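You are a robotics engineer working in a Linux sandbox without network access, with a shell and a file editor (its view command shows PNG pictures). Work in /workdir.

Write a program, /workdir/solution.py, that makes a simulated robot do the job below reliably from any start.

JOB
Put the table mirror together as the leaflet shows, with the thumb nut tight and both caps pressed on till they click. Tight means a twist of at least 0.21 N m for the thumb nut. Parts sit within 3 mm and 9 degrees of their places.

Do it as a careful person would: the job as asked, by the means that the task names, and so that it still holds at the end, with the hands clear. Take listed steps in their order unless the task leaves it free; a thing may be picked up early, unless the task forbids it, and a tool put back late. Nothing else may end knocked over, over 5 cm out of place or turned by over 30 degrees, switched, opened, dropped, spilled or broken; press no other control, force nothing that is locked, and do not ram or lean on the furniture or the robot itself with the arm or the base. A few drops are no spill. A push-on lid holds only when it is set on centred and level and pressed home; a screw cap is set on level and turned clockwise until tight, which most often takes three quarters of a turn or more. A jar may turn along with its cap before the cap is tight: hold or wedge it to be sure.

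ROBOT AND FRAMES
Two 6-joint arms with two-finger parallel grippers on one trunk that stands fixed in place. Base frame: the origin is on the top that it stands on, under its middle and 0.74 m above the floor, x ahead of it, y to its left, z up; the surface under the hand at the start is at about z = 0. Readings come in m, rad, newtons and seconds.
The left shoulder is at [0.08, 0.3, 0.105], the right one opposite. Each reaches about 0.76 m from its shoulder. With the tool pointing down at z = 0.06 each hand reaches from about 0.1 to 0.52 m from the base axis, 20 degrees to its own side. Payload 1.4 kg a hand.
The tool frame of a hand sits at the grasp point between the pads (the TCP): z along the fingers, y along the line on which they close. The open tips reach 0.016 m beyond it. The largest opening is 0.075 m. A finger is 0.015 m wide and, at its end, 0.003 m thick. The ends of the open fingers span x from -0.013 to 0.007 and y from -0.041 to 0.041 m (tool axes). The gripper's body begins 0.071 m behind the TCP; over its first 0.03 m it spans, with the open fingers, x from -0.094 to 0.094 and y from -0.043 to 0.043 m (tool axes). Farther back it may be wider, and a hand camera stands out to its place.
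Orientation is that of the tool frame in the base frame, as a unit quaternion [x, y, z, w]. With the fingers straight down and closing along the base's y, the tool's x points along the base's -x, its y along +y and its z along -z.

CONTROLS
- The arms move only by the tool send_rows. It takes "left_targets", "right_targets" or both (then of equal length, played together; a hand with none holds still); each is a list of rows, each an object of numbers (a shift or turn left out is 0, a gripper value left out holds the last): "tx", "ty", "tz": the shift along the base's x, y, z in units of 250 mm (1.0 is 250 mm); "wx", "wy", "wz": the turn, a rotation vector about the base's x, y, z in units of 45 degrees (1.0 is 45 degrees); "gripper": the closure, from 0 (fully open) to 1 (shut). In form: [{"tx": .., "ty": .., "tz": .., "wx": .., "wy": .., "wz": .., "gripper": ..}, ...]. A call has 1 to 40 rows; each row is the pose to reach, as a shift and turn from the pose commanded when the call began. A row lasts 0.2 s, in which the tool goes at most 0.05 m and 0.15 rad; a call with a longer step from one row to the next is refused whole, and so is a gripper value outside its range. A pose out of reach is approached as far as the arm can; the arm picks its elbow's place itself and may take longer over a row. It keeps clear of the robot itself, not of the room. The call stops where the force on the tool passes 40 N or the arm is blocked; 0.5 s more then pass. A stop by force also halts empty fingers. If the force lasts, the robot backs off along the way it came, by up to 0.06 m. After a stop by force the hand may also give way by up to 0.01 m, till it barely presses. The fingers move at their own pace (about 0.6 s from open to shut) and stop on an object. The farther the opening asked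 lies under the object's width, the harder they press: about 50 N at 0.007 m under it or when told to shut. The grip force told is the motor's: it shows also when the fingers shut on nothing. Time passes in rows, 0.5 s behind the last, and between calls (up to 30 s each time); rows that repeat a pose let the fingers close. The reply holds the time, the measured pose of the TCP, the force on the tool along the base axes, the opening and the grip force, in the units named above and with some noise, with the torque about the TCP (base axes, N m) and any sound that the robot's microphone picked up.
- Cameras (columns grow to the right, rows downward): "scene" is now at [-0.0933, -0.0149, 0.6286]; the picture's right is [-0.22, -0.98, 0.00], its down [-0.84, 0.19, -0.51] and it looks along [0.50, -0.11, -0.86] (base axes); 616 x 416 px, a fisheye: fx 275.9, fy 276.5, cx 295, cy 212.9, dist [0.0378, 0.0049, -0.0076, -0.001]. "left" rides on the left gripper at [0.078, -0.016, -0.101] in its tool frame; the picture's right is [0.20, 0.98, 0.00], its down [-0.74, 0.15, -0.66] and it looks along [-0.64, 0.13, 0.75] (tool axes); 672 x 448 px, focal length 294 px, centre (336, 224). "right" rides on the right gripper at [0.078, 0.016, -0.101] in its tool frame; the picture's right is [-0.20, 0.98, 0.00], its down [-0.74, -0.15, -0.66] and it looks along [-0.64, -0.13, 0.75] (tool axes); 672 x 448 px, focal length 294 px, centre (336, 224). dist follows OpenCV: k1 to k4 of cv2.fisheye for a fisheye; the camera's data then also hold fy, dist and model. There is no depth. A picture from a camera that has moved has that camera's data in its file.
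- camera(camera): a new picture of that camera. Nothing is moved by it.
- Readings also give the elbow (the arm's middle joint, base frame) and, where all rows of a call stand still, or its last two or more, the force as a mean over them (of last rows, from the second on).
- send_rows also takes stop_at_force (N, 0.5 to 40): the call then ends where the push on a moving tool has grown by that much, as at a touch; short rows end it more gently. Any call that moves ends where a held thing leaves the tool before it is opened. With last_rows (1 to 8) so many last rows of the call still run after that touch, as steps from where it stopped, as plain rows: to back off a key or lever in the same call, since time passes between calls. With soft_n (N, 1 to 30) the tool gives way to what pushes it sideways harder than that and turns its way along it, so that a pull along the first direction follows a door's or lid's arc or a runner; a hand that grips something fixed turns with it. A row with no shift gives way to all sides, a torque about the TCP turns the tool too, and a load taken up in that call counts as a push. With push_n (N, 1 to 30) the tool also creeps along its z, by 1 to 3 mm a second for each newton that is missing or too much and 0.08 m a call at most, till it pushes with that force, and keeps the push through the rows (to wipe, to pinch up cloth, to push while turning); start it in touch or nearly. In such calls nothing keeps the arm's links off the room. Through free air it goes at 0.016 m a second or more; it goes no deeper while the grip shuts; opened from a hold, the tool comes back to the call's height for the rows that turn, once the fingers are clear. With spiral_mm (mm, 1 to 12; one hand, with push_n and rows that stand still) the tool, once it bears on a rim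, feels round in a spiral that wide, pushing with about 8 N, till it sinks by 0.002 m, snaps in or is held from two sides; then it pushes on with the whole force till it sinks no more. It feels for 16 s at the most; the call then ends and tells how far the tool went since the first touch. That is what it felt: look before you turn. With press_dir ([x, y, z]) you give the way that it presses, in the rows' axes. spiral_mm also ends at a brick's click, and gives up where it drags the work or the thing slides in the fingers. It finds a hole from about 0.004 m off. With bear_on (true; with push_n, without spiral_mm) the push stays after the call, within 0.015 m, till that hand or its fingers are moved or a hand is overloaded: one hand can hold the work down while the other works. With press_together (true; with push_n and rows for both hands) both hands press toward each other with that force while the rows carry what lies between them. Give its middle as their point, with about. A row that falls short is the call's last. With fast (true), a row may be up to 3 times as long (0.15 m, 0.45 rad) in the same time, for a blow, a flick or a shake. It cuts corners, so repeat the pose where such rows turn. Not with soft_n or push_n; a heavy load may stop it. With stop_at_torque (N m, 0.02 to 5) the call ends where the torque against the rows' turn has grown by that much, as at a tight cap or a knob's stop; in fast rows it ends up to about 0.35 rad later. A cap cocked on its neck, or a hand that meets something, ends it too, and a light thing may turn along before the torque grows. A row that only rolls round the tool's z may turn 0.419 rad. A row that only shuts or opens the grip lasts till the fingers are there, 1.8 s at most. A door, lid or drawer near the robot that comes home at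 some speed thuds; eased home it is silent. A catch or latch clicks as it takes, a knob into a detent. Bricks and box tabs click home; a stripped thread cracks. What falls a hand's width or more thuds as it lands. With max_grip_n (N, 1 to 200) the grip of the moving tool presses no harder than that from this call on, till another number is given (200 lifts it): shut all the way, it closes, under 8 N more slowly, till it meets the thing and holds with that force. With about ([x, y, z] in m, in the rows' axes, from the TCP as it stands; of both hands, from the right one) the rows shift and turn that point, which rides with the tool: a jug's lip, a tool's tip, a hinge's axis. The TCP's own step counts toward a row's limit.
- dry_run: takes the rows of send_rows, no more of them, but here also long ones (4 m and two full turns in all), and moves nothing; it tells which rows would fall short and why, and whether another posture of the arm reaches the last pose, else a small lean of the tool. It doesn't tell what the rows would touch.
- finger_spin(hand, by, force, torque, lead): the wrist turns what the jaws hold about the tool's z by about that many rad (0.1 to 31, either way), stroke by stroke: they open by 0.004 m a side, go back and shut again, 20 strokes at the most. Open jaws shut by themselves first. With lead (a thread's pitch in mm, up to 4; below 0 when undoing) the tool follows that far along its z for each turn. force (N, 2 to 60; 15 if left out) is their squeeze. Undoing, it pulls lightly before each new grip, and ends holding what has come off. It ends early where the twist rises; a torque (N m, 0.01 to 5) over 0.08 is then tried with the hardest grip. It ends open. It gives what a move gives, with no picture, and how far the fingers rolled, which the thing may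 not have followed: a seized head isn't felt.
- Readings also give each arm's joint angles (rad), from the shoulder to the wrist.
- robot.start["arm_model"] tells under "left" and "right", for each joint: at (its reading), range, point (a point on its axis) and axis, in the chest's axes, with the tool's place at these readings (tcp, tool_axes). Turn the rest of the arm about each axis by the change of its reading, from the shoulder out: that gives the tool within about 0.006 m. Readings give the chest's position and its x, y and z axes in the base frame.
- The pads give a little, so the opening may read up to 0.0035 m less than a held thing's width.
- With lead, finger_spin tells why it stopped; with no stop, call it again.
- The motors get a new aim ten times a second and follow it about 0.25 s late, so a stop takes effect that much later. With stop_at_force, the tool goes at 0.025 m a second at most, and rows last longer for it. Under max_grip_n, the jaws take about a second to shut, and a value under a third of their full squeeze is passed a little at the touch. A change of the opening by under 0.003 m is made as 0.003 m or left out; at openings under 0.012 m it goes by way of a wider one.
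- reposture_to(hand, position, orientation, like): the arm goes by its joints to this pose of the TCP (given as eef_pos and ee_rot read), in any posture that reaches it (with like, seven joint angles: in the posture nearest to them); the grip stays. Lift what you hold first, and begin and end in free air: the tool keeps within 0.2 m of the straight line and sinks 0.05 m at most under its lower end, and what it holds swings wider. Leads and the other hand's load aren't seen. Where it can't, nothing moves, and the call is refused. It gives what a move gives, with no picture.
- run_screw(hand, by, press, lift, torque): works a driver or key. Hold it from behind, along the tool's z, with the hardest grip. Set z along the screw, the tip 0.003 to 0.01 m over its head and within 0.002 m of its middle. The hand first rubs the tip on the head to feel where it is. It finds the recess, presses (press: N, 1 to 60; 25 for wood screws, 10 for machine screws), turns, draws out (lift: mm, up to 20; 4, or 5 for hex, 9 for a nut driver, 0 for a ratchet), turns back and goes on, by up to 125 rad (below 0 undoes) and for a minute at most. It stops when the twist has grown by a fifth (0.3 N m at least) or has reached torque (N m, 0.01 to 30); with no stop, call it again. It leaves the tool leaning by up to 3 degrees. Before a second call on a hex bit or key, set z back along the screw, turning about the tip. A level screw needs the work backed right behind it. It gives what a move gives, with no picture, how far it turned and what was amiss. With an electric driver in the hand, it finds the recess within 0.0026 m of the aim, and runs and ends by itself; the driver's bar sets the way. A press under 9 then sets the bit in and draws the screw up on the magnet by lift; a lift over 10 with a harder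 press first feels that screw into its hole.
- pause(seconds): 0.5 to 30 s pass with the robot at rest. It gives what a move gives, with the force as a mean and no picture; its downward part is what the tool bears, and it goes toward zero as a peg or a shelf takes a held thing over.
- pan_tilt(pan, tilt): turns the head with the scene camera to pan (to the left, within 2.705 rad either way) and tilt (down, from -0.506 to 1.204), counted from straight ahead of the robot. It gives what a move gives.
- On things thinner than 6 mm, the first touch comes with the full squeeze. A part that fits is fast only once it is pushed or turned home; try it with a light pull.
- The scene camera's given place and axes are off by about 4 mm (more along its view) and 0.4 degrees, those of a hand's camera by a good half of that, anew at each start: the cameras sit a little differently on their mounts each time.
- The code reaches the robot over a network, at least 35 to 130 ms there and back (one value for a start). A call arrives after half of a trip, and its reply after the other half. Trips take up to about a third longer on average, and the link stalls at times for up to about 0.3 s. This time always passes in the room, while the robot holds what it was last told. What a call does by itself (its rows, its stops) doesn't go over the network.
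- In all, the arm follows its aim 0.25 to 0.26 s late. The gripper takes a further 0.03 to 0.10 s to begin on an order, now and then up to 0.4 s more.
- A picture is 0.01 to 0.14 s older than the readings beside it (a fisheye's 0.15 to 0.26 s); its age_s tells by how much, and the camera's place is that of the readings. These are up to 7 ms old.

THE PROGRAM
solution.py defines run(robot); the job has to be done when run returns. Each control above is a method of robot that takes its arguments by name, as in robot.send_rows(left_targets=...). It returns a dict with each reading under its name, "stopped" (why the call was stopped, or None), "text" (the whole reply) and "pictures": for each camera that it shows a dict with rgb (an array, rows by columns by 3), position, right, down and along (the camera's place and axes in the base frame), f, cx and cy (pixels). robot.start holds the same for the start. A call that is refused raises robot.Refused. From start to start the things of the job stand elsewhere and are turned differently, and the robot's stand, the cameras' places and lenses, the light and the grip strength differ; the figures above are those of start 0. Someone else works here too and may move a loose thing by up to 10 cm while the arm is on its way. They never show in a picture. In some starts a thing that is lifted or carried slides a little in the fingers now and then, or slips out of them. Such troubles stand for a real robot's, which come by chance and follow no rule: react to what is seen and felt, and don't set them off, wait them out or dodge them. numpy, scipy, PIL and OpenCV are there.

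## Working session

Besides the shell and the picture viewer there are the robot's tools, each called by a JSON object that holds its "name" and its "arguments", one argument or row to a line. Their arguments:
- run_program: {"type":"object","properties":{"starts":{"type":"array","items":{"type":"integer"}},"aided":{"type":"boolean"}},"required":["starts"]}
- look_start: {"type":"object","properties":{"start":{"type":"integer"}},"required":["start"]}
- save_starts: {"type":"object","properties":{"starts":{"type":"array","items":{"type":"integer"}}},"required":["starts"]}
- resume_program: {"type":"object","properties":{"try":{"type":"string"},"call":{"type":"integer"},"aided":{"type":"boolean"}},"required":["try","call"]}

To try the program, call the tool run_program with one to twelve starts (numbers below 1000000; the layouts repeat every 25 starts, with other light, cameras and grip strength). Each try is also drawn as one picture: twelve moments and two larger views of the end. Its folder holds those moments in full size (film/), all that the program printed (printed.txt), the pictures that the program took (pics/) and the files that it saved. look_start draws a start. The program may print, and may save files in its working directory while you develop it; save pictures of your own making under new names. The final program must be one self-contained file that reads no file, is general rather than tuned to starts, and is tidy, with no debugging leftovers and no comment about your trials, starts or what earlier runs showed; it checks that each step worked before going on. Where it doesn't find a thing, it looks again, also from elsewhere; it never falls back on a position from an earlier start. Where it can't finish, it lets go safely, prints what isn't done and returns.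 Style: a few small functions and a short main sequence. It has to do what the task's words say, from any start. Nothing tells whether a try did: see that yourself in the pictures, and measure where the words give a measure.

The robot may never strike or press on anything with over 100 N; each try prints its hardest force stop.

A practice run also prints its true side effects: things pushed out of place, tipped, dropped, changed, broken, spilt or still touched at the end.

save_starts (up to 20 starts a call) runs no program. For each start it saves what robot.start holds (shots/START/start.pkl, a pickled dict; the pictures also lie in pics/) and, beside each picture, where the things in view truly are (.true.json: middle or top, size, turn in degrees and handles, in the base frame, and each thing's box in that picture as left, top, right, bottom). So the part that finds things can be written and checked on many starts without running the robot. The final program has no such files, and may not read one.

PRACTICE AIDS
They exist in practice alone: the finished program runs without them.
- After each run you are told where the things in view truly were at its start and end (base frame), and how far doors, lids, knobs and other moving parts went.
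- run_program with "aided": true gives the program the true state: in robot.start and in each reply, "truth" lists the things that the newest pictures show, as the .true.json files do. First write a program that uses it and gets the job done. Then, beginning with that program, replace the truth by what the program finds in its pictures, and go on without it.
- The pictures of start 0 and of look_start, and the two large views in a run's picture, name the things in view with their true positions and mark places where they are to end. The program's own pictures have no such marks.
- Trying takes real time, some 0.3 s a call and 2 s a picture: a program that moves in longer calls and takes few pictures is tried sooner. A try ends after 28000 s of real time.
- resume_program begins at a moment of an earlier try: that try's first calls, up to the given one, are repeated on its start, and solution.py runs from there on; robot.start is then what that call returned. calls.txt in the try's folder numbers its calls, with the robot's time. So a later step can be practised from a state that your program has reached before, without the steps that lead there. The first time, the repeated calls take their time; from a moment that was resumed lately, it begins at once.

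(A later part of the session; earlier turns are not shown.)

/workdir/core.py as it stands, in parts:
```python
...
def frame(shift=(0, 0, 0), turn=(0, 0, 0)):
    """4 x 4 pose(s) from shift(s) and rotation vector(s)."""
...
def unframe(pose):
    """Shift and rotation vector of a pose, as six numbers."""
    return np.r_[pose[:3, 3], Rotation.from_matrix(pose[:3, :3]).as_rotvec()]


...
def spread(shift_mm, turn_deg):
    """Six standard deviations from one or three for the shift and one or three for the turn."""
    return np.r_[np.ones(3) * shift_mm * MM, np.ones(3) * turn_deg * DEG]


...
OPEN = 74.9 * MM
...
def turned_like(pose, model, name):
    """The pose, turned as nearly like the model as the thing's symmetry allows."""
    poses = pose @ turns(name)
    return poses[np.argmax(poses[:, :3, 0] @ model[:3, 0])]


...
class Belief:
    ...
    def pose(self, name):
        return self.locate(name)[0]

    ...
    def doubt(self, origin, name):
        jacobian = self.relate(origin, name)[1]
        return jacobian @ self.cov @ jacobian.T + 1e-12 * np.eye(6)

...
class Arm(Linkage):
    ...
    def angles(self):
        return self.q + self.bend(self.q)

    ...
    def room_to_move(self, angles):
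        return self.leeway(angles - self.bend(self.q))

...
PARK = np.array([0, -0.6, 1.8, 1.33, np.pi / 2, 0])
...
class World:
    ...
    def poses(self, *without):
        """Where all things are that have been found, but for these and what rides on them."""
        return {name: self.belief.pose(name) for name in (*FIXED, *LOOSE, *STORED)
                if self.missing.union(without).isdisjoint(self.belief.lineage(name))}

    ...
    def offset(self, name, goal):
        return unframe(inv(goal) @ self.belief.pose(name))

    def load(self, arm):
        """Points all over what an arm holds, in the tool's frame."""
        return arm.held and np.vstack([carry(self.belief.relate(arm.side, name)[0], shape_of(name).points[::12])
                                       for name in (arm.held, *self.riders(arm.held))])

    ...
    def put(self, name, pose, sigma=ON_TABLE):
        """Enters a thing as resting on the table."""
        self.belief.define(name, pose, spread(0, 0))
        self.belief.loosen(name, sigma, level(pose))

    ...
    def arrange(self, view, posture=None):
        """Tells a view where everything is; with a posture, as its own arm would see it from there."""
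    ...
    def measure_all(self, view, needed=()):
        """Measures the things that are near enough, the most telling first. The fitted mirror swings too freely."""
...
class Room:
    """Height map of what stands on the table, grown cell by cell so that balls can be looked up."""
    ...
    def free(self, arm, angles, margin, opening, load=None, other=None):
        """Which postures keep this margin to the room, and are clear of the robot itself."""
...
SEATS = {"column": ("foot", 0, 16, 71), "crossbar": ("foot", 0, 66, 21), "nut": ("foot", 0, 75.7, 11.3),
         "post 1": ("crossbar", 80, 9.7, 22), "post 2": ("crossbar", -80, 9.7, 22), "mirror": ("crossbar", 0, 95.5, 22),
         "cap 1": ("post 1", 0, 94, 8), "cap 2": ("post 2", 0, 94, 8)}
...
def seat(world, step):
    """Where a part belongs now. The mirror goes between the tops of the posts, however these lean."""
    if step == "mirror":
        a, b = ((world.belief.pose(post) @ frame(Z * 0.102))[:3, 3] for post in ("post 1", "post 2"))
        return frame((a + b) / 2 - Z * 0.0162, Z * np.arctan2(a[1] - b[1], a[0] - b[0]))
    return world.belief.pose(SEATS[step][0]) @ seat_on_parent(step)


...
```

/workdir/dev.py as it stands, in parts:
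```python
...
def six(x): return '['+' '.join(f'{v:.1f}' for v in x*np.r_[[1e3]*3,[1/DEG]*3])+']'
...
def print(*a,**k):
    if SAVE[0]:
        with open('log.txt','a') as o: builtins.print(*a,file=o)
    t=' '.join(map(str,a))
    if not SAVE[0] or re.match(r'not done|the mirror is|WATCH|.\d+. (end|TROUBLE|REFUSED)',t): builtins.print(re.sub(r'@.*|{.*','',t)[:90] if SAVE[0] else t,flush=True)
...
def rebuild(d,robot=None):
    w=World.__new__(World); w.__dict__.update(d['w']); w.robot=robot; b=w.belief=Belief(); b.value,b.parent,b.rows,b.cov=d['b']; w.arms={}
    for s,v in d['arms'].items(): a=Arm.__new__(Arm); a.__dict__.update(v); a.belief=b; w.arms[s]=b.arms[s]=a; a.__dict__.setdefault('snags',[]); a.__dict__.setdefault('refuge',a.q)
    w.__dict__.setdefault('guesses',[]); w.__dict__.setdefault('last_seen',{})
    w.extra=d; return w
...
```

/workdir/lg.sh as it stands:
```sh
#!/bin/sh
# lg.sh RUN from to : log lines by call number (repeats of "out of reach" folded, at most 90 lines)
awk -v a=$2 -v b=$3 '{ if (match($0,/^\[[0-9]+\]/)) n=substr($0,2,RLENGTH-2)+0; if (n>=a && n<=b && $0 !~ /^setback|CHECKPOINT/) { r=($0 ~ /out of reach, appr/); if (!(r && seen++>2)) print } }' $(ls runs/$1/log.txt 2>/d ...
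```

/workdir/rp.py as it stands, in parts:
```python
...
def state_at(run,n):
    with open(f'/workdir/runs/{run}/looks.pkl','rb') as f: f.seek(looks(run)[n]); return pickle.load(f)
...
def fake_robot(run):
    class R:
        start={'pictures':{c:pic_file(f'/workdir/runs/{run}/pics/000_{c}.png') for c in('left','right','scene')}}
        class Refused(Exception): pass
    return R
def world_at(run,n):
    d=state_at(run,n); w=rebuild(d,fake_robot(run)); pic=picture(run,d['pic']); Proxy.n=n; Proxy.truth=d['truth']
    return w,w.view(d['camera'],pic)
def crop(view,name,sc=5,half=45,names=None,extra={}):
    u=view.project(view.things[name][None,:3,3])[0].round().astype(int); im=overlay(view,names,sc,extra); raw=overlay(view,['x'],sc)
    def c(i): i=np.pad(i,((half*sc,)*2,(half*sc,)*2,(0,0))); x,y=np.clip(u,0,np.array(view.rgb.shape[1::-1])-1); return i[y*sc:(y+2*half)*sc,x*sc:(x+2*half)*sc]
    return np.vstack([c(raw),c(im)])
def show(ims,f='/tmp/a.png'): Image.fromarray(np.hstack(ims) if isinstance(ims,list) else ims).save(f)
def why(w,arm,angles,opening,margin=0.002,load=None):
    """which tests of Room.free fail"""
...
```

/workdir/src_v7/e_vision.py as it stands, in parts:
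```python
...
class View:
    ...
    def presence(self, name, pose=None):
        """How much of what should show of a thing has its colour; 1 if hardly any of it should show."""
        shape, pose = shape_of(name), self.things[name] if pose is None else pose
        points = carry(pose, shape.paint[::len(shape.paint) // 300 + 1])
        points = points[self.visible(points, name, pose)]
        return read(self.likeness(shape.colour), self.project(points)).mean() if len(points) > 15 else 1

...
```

View /tmp/a.png

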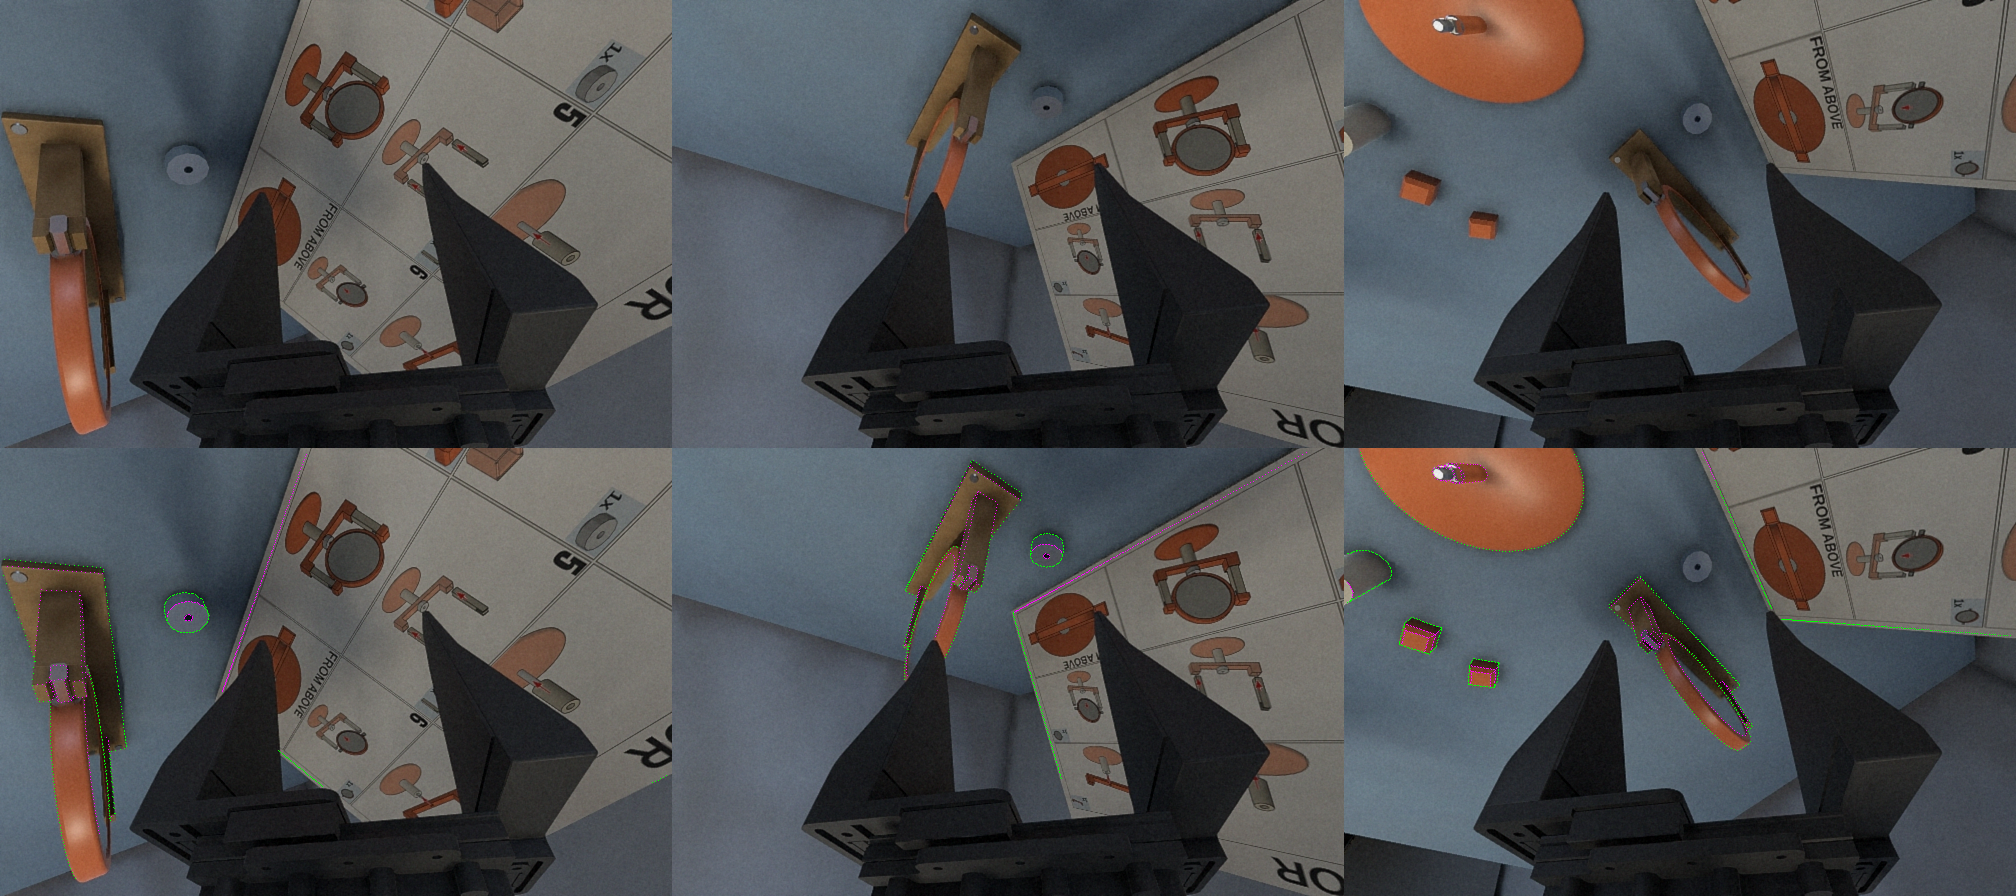

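```bash
cd /workdir && cat src/e_vision.py; cat > t_p.py <<'E'
from rp import *
run=sys.argv[1]
for n in map(int,sys.argv[2:]):
    w,v=world_at(run,n)
    if 'nut' in w.missing: 
        w.missing.remove('nut'); w.put('nut',frame([0.527,-0.137,0]),spread([6,6,.1],[.1,.1,10])); w.arrange(v)
    r=w.measure_all(v,['nut']); f=v.fits['nut']
    builtins.print(n,v.camera,r.get('nut'),f and (round(f.share,2),f.count,round(f.evidence,1)),round(v.presence('nut'),2),w.belief.pose('nut')[:3,3],w.tints, [(k,p[:2,3]) for k,p in w.guesses if k=='nut'][:4])
E
export OMP_NUM_THREADS=1; timeout 200 python t_p.py 039_start303 25 42 45 47 61 70 81 99 109 112 2>&1 | cut -c1-250
```

```text
# ---------------------------------------------------------------- pictures

# Warmth is log(red / blue) less that of the table: none of a class, full from, full up to, none again.
WARMTH = {"orange": (0.4, 0.8, 9, 10), "wood": (0.3, 0.6, 1.1, 1.5), "cream": (0.06, 0.2, 0.5, 0.7),
          "paper": (0.19, 0.28, 1.5, 2), "grey": (0.02, 0.1, 0.3, 0.45), "metal": (-0.2, -0.1, 0.25, 0.4),
          "table": (-0.25, -0.15, 0.08, 0.18)}
DARK = 45  # no edge can be asked for where the picture is darker than this
COMPASS = ring(1, 0)[:, :2]
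BALL = np.vstack([ring(np.cos(angle), np.sin(angle)) for angle in np.linspace(-1.2, 1.2, 5)])
# Of the points on a thing's rim: the share that lies on an edge, and their count. Evidence counts all its edges.
Fit = collections.namedtuple("Fit", "pose information share count evidence")


def blocked(solids, pose, points, margin):
    """Which of the camera's sight lines to these points pass through one of the solids."""
    back = inv(pose)
    eye, points, hit = back[:3, 3], carry(back, points), np.zeros(len(points), bool)
    rays = (points - eye) / norm(points - eye, axis=1)[:, None]
    for planes, corners in solids:
        middle = corners.mean(0)
        near = ~hit & (norm(np.cross(rays, middle - eye), axis=1) < norm(corners - middle, axis=1).max() + 2 * MM)
        if near.any():
            a = planes[:, :3] @ eye + planes[:, 3] - margin
            b = points[near] @ planes[:, :3].T + planes[:, 3] - margin
            crossing = a / np.where(a == b, 1e-12, a - b)
            enter = np.where((a > 0) & (b <= 0), crossing, 0).max(1)
            leave = np.where((a <= 0) & (b > 0), crossing, 1).min(1)
            hit[near] = (enter < leave) & ~((a > 0) & (b > 0)).any(1)
    return hit


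def read(image, pixels):
    """The image's values at these places."""
    flat = pixels.reshape(-1, 2).astype(np.float32)
    grid = np.pad(flat, ((0, 1024 - len(flat) % 1024), (0, 0))).reshape(-1, 1024, 2)
    values = cv2.remap(image, grid, None, cv2.INTER_LINEAR, borderMode=cv2.BORDER_REPLICATE)
    return values.reshape((-1,) + image.shape[2:])[:len(flat)].reshape(pixels.shape[:-1] + image.shape[2:])


class View:
    """One picture. Points and poses are given in its camera's frame."""

    def __init__(self, camera, picture):
        self.camera, self.dist = camera, picture.get("dist")
        self.rgb = picture["rgb"].astype(np.float32)
        self.focal = np.array([picture["f"], picture.get("fy", picture["f"])])
        self.centre = np.array([picture["cx"], picture["cy"]]) - 0.5
        self.smooth = cv2.GaussianBlur(self.rgb, (0, 0), 0.7)
        self.warmth = np.log((self.smooth[..., 0] + 4) / (self.smooth[..., 2] + 4))
        self.things, self.balls, self.slopes, self.colours, self.fits = {}, np.zeros((0, 4)), {}, {}, {}

    def grain(self):
        """How much the colour changes from pixel to pixel where there is no edge."""
        return np.median(norm(self.slope(np.mgrid[9:600:9, 9:400:9].T, X[:2], 0.6)[0], axis=-1))

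    def project(self, points):
        radius = norm(points[..., :2], axis=-1, keepdims=True) + 1e-9
        angle = np.minimum(np.arctan2(radius, points[..., 2:]), 1.45)
        bent = np.tan(angle) if self.dist is None else angle * np.polyval([*self.dist[::-1], 1], angle ** 2)
        return points[..., :2] / radius * bent * self.focal + self.centre

    def inside(self, pixels):
        return ((pixels > 3) & (pixels < np.array(self.rgb.shape[1::-1]) - 4)).all(-1)

    def likeness(self, colour):
        if colour not in self.colours:
            self.colours[colour] = np.interp(self.warmth, WARMTH[colour], [0, 1, 1, 0]).astype(np.float32)
        return self.colours[colour]

    def slope(self, pixels, normals, blur):
        """The colour's change across and along edges with these normals."""
        if blur not in self.slopes:
            image = cv2.GaussianBlur(self.rgb, (0, 0), blur)
            self.slopes[blur] = [cv2.Sobel(image, cv2.CV_32F, k, 1 - k) / 8 for k in (1, 0)]
        gx, gy = (read(image, pixels) for image in self.slopes[blur])
        nx, ny = normals[..., :1], normals[..., 1:]
        return gx * nx + gy * ny, gx * ny - gy * nx

    def visible(self, points, name=None, pose=None):
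        """Which points show, with the named thing at this pose and all else where it is believed."""
        shows = self.inside(self.project(points)) & (points[:, 2] > 0.03)
        length = norm(points, axis=1)[:, None]
        along = np.clip(points / length @ self.balls[:, :3].T, 0, length)
        shows &= (norm(self.balls[:, :3], axis=1) ** 2 - along * (2 * points / length @ self.balls[:, :3].T - along)
                  > self.balls[:, 3] ** 2).all(1)
        for other, place in self.things.items():
            if other != name and shows.any():
                shows[shows] = ~blocked(shape_of(other).solids, place, points[shows], 0.3 * MM)
        if name is not None and shows.any():
            shows[shows] = ~blocked(shape_of(name).solids, pose, points[shows], -0.2 * MM)
        return shows

    def presence(self, name, pose=None):
        """How much of what should show of a thing has its colour; 1 if hardly any of it should show."""
        shape, pose = shape_of(name), self.things[name] if pose is None else pose
        points = carry(pose, shape.paint[::len(shape.paint) // 300 + 1])
        points = points[self.visible(points, name, pose)]
        return read(self.likeness(shape.colour), self.project(points)).mean() if len(points) > 15 else 1

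    def cover(self):
        """Where the robot and the known things fill the picture."""
        cover = np.pad(np.zeros_like(self.warmth)[1:-1, 1:-1], 1, constant_values=1)
        hulls = [carry(pose, corners) for name, pose in self.things.items() for _, corners in shape_of(name).solids]
        hulls = [(hull[::len(hull) // 12 + 1, None] + hull).reshape(-1, 3) / 2 if len(hull) < 20 else hull for hull in hulls]
        for points in hulls + [ball[:3] + ball[3] * BALL for ball in self.balls]:
            if points[:, 2].max() > 0.02:
                cv2.fillConvexPoly(cover, cv2.convexHull(np.int32(self.project(points[points[:, 2] > 0.02]).round())), 1)
        return cover

    def rater(self, name):
        """Gives a function that tells how much the picture looks like a thing at a pose, shifted in many ways."""
        shape, cover = shape_of(name), self.cover()
        like = self.likeness({"grey": "metal"}.get(shape.colour, shape.colour))
        inner = like * (1 - cover) + 0.3 * cover
        outer = np.maximum(self.likeness("table"), 0.8 * (1 - like))
        paint = shape.paint[np.random.default_rng(0).integers(len(shape.paint), size=60)]

        def rate(pose, shifts):
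            rating, live = np.zeros(len(shifts)), np.arange(len(shifts))
            for count in (3, 10, 60):
                pixels = self.project(shifts[live, None] + carry(pose, paint[:count]))
                filled = read(inner, pixels).mean(1)
                live, pixels, filled = (values[filled > 0.4] for values in (live, pixels, filled))
            colour = np.median(read(self.smooth, pixels), axis=1)[:, None, None]
            pixels = self.project(shifts[live, None] + carry(pose, shape.hull))
            gap = np.maximum(2.5, shape.grain * self.focal[0] / norm(shifts[live] + pose[:3, 3], axis=1))
            rim = np.take_along_axis(pixels, np.argmax(pixels @ COMPASS.T, 1)[..., None], 1) + COMPASS * gap[:, None, None]
            sides = np.roll(rim, -1, 1) - rim
            rim, length = rim[:, :, None] + sides[:, :, None] * [[0.15], [0.5], [0.85]], norm(sides, axis=-1)
            contrast = np.clip(abs(np.log((colour + 8) / (read(self.smooth, rim) + 8))).max(-1) / 0.12, 0, 1)
            apart = np.where(read(cover, rim) > 0.5, 0.6, read(outer, rim) * contrast).mean(-1)
            rating[live] = filled * ((apart * length).sum(1) / length.sum(1)) ** 2
            return rating

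        return rate

    def outline(self, name, pose):
        """Points on a thing's visible edges, their normals in the picture, which are its rim, and how much each tells."""
        shape = shape_of(name)
        facing = np.einsum("eij,ej->ei", shape.faces, inv(pose)[:3, 3] - shape.edges[:, 0])
        ends = self.project(carry(pose, shape.edges))
        length = np.minimum(norm(ends[:, 1] - ends[:, 0], axis=1), 400) * (facing.prod(1) <= 0)
        total = np.cumsum(length)
        marks = np.arange(0.5, total[-1], max(1.5, total[-1] / 1000))
        edge = np.searchsorted(total, marks)
        run = shape.edges[edge, 1] - shape.edges[edge, 0]
        points = shape.edges[edge, 1] - run * ((total[edge] - marks) / length[edge])[:, None]
        shows = np.flatnonzero(self.visible(carry(pose, points), name, pose))
        shows = shows[::len(shows) // 300 + 1]
        edge, run, points = edge[shows], run[shows], points[shows]
        seen = carry(pose, points)
        aside = np.cross(seen, run @ pose[:3, :3].T)
        aside *= (norm(seen, axis=1) / norm(aside, axis=1) / self.focal[0])[:, None]
        left, right = (blocked(shape.solids, pose, 3 * (seen + k * aside), 0) for k in (-1, 1))
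        ahead = self.project(carry(pose, points + 1e-3 * run)) - self.project(seen)
        normals = ahead[:, ::-1] * [1, -1] / norm(ahead, axis=1)[:, None]
        outward = np.sum(normals * (self.project(seen + aside) - self.project(seen)), 1) * (0.5 - right)
        rim = ~(left & right) & shape.painted[edge]
        for other, place in self.things.items():
            if other != name and shape.colour == shape_of(other).colour == "orange":
                rim &= ~blocked(shape_of(other).solids, place, 3 * seen, 0)
        return points, normals * np.where(outward < 0, -1, 1)[:, None], rim, rim + shape.stress[edge]

    def motion(self, points, pose):
        """Pixels of a thing's points, and how they move with a small motion of the thing."""
        pixels = self.project(carry(pose, points))
        nudged = self.project(carry(pose @ frame(np.eye(6, 3) * 1e-6, np.eye(6, 3, -3) * 1e-6), points))
        return pixels, np.moveaxis(nudged - pixels, 0, -1) * 1e6

    def align(self, group, pose, doubt):
        """Tries many poses, within the doubt, of a frame that carries a group of things.

        Gives the one that suits the picture best, how many pixels were in doubt, and roughly what it tells.
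        """
        marks = []
        for name, place in group.items():
            points, normals, rim, _ = (part[::len(part) // 80 + 1] for part in self.outline(name, place))
            marks.append((carry(inv(pose) @ place, points), normals, rim, np.full(len(rim), kind(name))))
        points, normals, rim, kinds = map(np.concatenate, zip(*marks))
        if rim.sum() < 8:
            return pose, 0, None
        motion, root, rng = self.motion(points, pose)[1], np.linalg.cholesky(doubt), np.random.default_rng(0)
        reach, best, share = np.median(norm(motion @ root, axis=(1, 2))), np.zeros((1, 6)), 1
        while reach * share > 1.5:
            blur, count = min(4, round(reach * share / 6 + 0.8)), int(np.clip(100 * reach * share, 500, 2000))
            tries = np.r_[best, best[rng.integers(len(best), size=count)] + 1.3 * share * rng.normal(size=(count, 6))]
            moved = self.project(carry(pose @ frame(*np.split(tries @ root.T, 2, 1)), points))
            across, along = (norm(part, axis=-1) for part in self.slope(moved, normals, blur))
            score = np.clip((across - along) * blur / 8, 0, 1)
            for name in set(kinds[rim]) - {"hand"}:
                like, own = self.likeness(SHAPES[name].colour), rim & (kinds == name)
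                inner, outer = (read(like, moved[:, own] + normals[own] * k * (blur + 1)) for k in (-1, 1))
                score[:, own] += inner - outer / 2
            best, share = tries[np.argsort(0.004 * (tries ** 2).sum(1) - score.mean(1))[:6]], share * 0.5
        rows = np.einsum("ni,nij->nj", normals, motion)
        return pose @ frame(*np.split(root @ best[0], 2)), reach, rows.T @ rows / len(rows) / 2 ** 2

    def nearest_edges(self, pixels, normals, reach):
        """Offsets to the likeliest edges along the normals, and how clear these are."""
        steps = np.arange(-reach - 0.5, reach + 0.51, 0.5)
        apart = pixels[:, None] - pixels
        beside = (norm(apart, axis=-1) < 5) & (abs((apart * normals).sum(-1)) < 0.8) & (normals @ normals.T > 0.85)
        across, along = (norm(np.tensordot(np.float32(beside / beside.sum(1)[:, None]), part, 1), axis=-1) for part in
                         self.slope(pixels[:, None] + steps[:, None] * normals[:, None], normals[:, None], 0.6))
        across = cv2.GaussianBlur(across, (3, 1), 0, borderType=cv2.BORDER_REPLICATE)
        before, here, after = across[:, :-2], across[:, 1:-1], across[:, 2:]
        peak = (here > before) & (here >= after) & (here > 2.2 * self.grain) & (along[:, 1:-1] < 0.6 * here)
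        best = np.arange(len(pixels)), np.argmax(peak * np.sqrt(here) * np.exp(-1.4 * (steps[1:-1] / reach) ** 2), 1)
        finer = 0.25 * (before - after) / np.minimum(before - 2 * here + after, -1e-6)
        return steps[1:-1][best[1]] + finer[best] * peak[best], (peak * np.minimum(here / 8, 1))[best]

    def fit(self, name, believed, doubt, start):
        """Fits a thing's edges to the picture, or gives None if hardly any of them should show."""
        pose, reach, _ = self.align({name: start}, start, doubt)
        drawn, (points, normals, rim, tells), first = pose, self.outline(name, pose), min(2 + reach / 2, 5)
        for reach in (first, first, 3, 2.5, 2, 2)[2 * (first < 3):]:
            if len(points) and abs(self.project(carry(pose, points)) - self.project(carry(drawn, points))).max() > 1.5:
                drawn, (points, normals, rim, tells) = pose, self.outline(name, pose)
            if np.count_nonzero(tells) < 12:
                return None
            pixels, motion = self.motion(points, pose)
            offset, clear = self.nearest_edges(pixels, normals, reach)
            sigma = np.hypot(0.3, 0.15 * MM * self.focal[0] / norm(carry(pose, points.mean(0)[None])))
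            weight = clear / (1 + (offset / (0.25 * reach)) ** 2) / sigma ** 2 / (1 + len(points) / 20)
            rows = np.c_[np.einsum("ni,nij->nj", normals, motion), rim, offset]
            sums = rows.T @ (rows * weight[:, None])
            sums -= np.outer(sums[6], sums[6]) / (sums[6, 6] + 0.25 ** -2)  # blur may swell or shrink the rim
            information, stiffness = sums[:6, :6], inv(doubt)
            step = np.linalg.solve(information + stiffness, sums[:6, 7] - stiffness @ unframe(inv(believed) @ pose))
            pose = pose @ frame(step[:3], step[3:])
        found = (clear > 0) * np.clip(2 - 1.6 * abs(offset - rows[:, :6] @ step), 0, 1)
        lit = (found > 0) | (np.max([read(self.smooth, pixels + k * normals) for k in (-2, 2)], (0, 2)) > DARK)
        return Fit(pose, information, found @ tells / (lit @ tells + 1e-9), sum(lit * tells > 0) + 1e-9, lit @ (found - 0.4))


25 right camera True (np.float64(0.98), np.float64(147.000000001), np.float64(84.0)) 0.76 [ 0.53 -0.14  0.  ] {'left': np.float32(-0.26909986), 'right': np.float32(-0.22757886), 'scene': np.float32(-0.20802356)} [('nut', array([ 0.53, -0.14]))]
42 right camera True (np.float64(0.95), np.float64(120.000000001), np.float64(60.5)) 0.15 [ 0.53 -0.14  0.  ] {'left': np.float32(-0.26909986), 'right': np.float32(-0.22757886), 'scene': np.float32(-0.20802356)} [('nut', array([ 0.53, -0.14]))]
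45 right camera True (np.float64(0.99), np.float64(147.000000001), np.float64(85.1)) 0.23 [ 0.53 -0.14  0.  ] {'left': np.float32(-0.26909986), 'right': np.float32(-0.22757886), 'scene': np.float32(-0.20802356)} [('nut', array([ 0.53, -0.14]))]
47 right camera True (np.float64(0.72), np.float64(115.000000001), np.float64(32.5)) 0.6 [ 0.53 -0.14 -0.  ] {'left': np.float32(-0.26909986), 'right': np.float32(-0.22757886), 'scene': np.float32(-0.20802356)} [('nut', array([ 0.53, -0.14])), ('nut'
61 right camera True (np.float64(0.93), np.float64(83.000000001), np.float64(38.7)) 0.81 [ 0.53 -0.14  0.  ] {'left': np.float32(-0.26909986), 'right': np.float32(-0.22757886), 'scene': np.float32(-0.20802356)} [('nut', array([ 0.53, -0.14])), ('nut'
Traceback (most recent call last):
  File "/workdir/t_p.py", line 7, in <module>
    r=w.measure_all(v,['nut']); f=v.fits['nut']
                                  ~~~~~~^^^^^^^
KeyError: 'nut'
```

```bash
cd /workdir && sed -n 40,60p rp.py; ls runs/039_start303/ck_*; cat > t_r.py <<'E'
from rp import *
d=pickle.load(gzip.open('runs/039_start303/ck_119.pkl')); w=rebuild(d,fake_robot('039_start303')); arm=w.arms['right']
builtins.print(arm.angles(),arm.q,six(unframe(w.belief.pose('right'))),arm.refuge,arm.opening,w.arms['left'].angles(),w.missing,w.unsure)
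builtins.print(arm.limits.T, arm.room_to_move(arm.angles()))
for a in (arm.angles(),PARK): builtins.print(why(w,arm,a,OPEN),why(w,arm,a,OPEN,0.014))
builtins.print({n:p[:3,3] for n,p in w.poses().items()})
room=Room(w,w.poses())
for s in np.linspace(0,1,21):
    a=arm.angles()+(PARK-arm.angles())*s; builtins.print(round(s,2),room.free(arm,a[None],0.005,OPEN),why(w,arm,a,OPEN,0.005))
E
export OMP_NUM_THREADS=1; timeout 200 python t_r.py 2>&1 | cut -c1-400; ./lg.sh 039_start303 116 134 200
```

```text
        m,r=arm.balls(angles); a=(room.above(pts,np.array([[margin]]))-margin+2*MM)[0]
        if a.min()<0: out.append(f'{n}: finger {a.min()*1e3:.0f} {(a<0).sum()}')
        for wide, deep in ((0.6, 1), (0.85, 0.8), (1, 0.53)):
            a=(room.above(m[:,4:],wide*(r[4:]+margin))-deep*(r[4:]+margin))[0]
            if a.min()<0: out.append(f'{n}: balls {np.flatnonzero(a<0)+4} {a.min()*1e3:.0f}')
    m,r=arm.balls(angles); own=(norm(m[:,16:,None]-m[:,None,:6],axis=-1).min(2)-r[0]-r[16:])[0]
    return out,f'own {own.min()*1e3:.0f}',f'lee {arm.room_to_move(angles)[0]:.3f}'
runs/039_start303/ck_017.pkl
runs/039_start303/ck_042.pkl
runs/039_start303/ck_075.pkl
runs/039_start303/ck_119.pkl
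runs/039_start303/ck_122.pkl
runs/039_start303/ck_125.pkl
runs/039_start303/ck_128.pkl
[0.44 0.99 0.23 1.46 1.87 0.61] [0.43 0.97 0.24 1.52 1.85 0.58] [536.7 -99.2 168.6 17.4 146.8 -1.2] [0.44 0.88 0.45 1.33 1.87 0.61] 0.075 [ 0.02 -0.59  1.79  1.32  1.59 -0.  ] {'nut'} set()
[[-2.58 -1.54  0.35 -1.54  0.03 -2.06]
 [ 3.02  2.06  3.05  1.54  3.11  2.06]] -0.10983663116242626
([], 'own 194', 'lee -0.110') ([], 'own 194', 'lee -0.110')
([], 'own 43', 'lee 0.141') ([], 'own 43', 'lee 0.141')
{'leaflet': array([0.59, 0.02, 0.  ]), 'rack': array([ 0.53, -0.24, -0.  ]), 'holder': array([ 0.21,  0.08, -0.  ]), 'foot': array([ 0.36, -0.08,  0.  ]), 'crossbar': array([ 0.09, -0.09, -0.  ]), 'column': array([ 0.26, -0.16, -0.  ]), 'cap 1': array([ 0.32, -0.26,  0.  ]), 'cap 2': array([ 0.28, -0.22,  0.  ]), 'post 1': array([0.23, 0.06, 0.01]), 'post 2': array([0.18, 0.11, 0.01]), 'mirror': a
0.0 [False] ([], 'own 194', 'lee -0.110')
0.05 [False] ([], 'own 188', 'lee -0.032')
0.1 [False] ([], 'own 181', 'lee 0.026')
0.15 [False] ([], 'own 174', 'lee 0.032')
0.2 [ True] ([], 'own 167', 'lee 0.038')
0.25 [ True] ([], 'own 160', 'lee 0.045')
0.3 [ True] ([], 'own 153', 'lee 0.051')
0.35 [ True] ([], 'own 145', 'lee 0.058')
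0.4 [ True] ([], 'own 138', 'lee 0.064')
0.45 [ True] ([], 'own 130', 'lee 0.070')
0.5 [ True] ([], 'own 122', 'lee 0.077')
0.55 [ True] ([], 'own 115', 'lee 0.083')
0.6 [ True] ([], 'own 107', 'lee 0.089')
0.65 [ True] ([], 'own 99', 'lee 0.096')
0.7 [ True] ([], 'own 92', 'lee 0.102')
0.75 [ True] ([], 'own 84', 'lee 0.109')
0.8 [ True] ([], 'own 77', 'lee 0.115')
0.85 [ True] ([], 'own 70', 'lee 0.121')
0.9 [ True] ([], 'own 63', 'lee 0.128')
0.95 [ True] ([], 'own 53', 'lee 0.134')
1.0 [ True] ([], 'own 43', 'lee 0.141')
[116] guess r nut 0.43 [0.27 0.04] up1
[116] look r foo 97/200 hol 97/113 pos1 91/71 pos2 79/17 cro 84/136 col 84/153 cap2 96/157 | 
[117] guess s nut 0.71 [ 0.03 -0.59] up1
[117] look s !rac 28/55 p0.3 !cro 63/134 p0.9 hol 95/80 pos2 71/39 mir 67/76 col 86/37 cap2 99/25 | 
[119] TROUBLE not found: nut @ search
[119] NO ROUTE, rising
[120] NO ROUTE, rising
[121] NO ROUTE, rising
[122] TROUBLE no free way for the right arm @ search>park>travel
[122] NO ROUTE, rising
[123] NO ROUTE, rising
[124] NO ROUTE, rising
[125] TROUBLE no free way for the right arm @ search>park>travel
[125] NO ROUTE, rising
[126] NO ROUTE, rising
[127] send_rows  right : row 1 (row 1: the arm can't take that pose from this posture; short by 0.015 m and 0.052 rad)
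[127] NO ROUTE, rising
[128] TROUBLE no free way for the right arm @ search>park>travel
[128] NO ROUTE, rising
[129] NO ROUTE, rising
[130] NO ROUTE, rising
[131] TROUBLE no free way for the right arm @ search>park>travel
[131] NO ROUTE, rising
[132] NO ROUTE, rising
[133] NO ROUTE, rising
[134] TROUBLE no free way for the right arm @ _run_module_as_main>_run_code>run>park>travel
not done: foot, column, crossbar, nut, post 1, post 2, mirror, cap 1, cap 2
[134] end 717s cpu 195 {'pan_tilt': 1, 'n pan_tilt': 1, 'send_rows': 280, 'n send_rows': 80, 'camera': 84, 'n camera': 53}
```

```bash
cd /workdir && cat > t_r.py <<'E'
from rp import *
for n in (116,117):
    d=state_at('039_start303',n); w=rebuild(d,fake_robot('039_start303')); arm=w.arms['right']
    builtins.print(n,arm.angles(),arm.q,six(unframe(w.belief.pose('right'))),arm.refuge,w.arms['left'].angles(),w.missing,w.unsure,why(w,arm,arm.angles(),OPEN))
for n in (119,122,125):
    d=pickle.load(gzip.open(f'runs/039_start303/ck_{n}.pkl')); w=rebuild(d,fake_robot('039_start303')); arm=w.arms['right']
    builtins.print(n,d['n'],arm.angles(),arm.q,six(unframe(w.belief.pose('right'))),arm.refuge,why(w,arm,arm.angles(),OPEN))
E
export OMP_NUM_THREADS=1; timeout 200 python t_r.py 2>&1 | cut -c1-400; sed -n 116,123p runs/039_start303/calls.txt | cut -c1-300
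```

```text
116 [ 1.26  0.23  1.64  1.24  2.01 -1.6 ] [ 1.25  0.22  1.64  1.3   1.99 -1.63] [261.6 -10.9 145.1 171.9 -25.1 39.7] [ 1.26  0.23  1.62  1.25  2.01 -1.6 ] [ 0.02 -0.59  1.79  1.32  1.59 -0.  ] {'nut'} set() ([], 'own 185', 'lee 0.232')
117 [ 1.26  0.23  1.64  1.24  2.01 -1.6 ] [ 1.25  0.22  1.64  1.3   1.99 -1.63] [261.5 -11.2 145.6 171.8 -25.1 40.0] [ 1.26  0.23  1.62  1.25  2.01 -1.6 ] [ 0.02 -0.59  1.79  1.32  1.59 -0.  ] {'nut'} set() ([], 'own 184', 'lee 0.232')
119 119 [0.44 0.99 0.23 1.46 1.87 0.61] [0.43 0.97 0.24 1.52 1.85 0.58] [536.7 -99.2 168.6 17.4 146.8 -1.2] [0.44 0.88 0.45 1.33 1.87 0.61] ([], 'own 194', 'lee -0.110')
122 122 [0.44 0.9  0.23 1.35 1.87 0.6 ] [0.43 0.88 0.24 1.41 1.85 0.57] [550.8 -93.9 225.9 18.2 136.9 6.1] [0.44 0.88 0.45 1.33 1.87 0.61] ([], 'own 213', 'lee -0.110')
125 125 [0.44 0.88 0.23 1.34 1.87 0.61] [0.43 0.87 0.24 1.4  1.86 0.59] [552.0 -93.5 234.4 19.1 135.4 7.1] [0.44 0.88 0.45 1.33 1.87 0.61] ([], 'own 216', 'lee -0.110')
116 415.8 s camera
117 417.0 s camera
118 430.2 s send_rows
119 432.2 s send_rows
120 438.4 s send_rows
121 441.8 s send_rows
122 445.1 s send_rows
123 451.4 s send_rows
```

```bash
cd /workdir && cat > t_c.py <<'E'
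from rp import *
run=sys.argv[1]; name=sys.argv[2].replace('_',' '); ims=[]
for n in map(int,sys.argv[3:]):
    w,v=world_at(run,n); w.measure_all(v,[name]); ims.append(crop(v,name,4,55))
    builtins.print(n,six(w.offset(name,turned_like(seat(w,name),w.belief.pose(name),name))),six(np.sqrt(np.diag(w.belief.doubt(SEATS[name][0],name)))))
show(ims)
E
export OMP_NUM_THREADS=1; timeout 200 python t_c.py 039_start312 cap_2 437 441 447 2>&1 | cut -c1-400; python - <<'E'
import pickle,glob
d=pickle.load(open(sorted(glob.glob('/workdir/shots/*/start.pkl'))[0],'rb')); print(d['arm_model']['left']['range'])
E
```

```text
437 [1.0 -2.0 40.8 -0.6 -0.8 1.3] [0.3 1.1 0.9 0.8 0.5 0.8]
441 [-0.7 -0.1 11.6 -0.1 0.4 0.4] [0.2 0.8 0.7 0.7 0.4 0.6]
447 [0.0 0.0 1.0 -0.0 0.0 -0.0] [0.5 0.5 1.2 1.5 1.5 2.5]
[[-2.58309, 3.01942], [-1.53589, 2.05949], [0.0, 0.0], [0.03491, 3.05433], [-1.53589, 1.53589], [0.03491, 3.10669], [-2.05949, 2.05949]]
```

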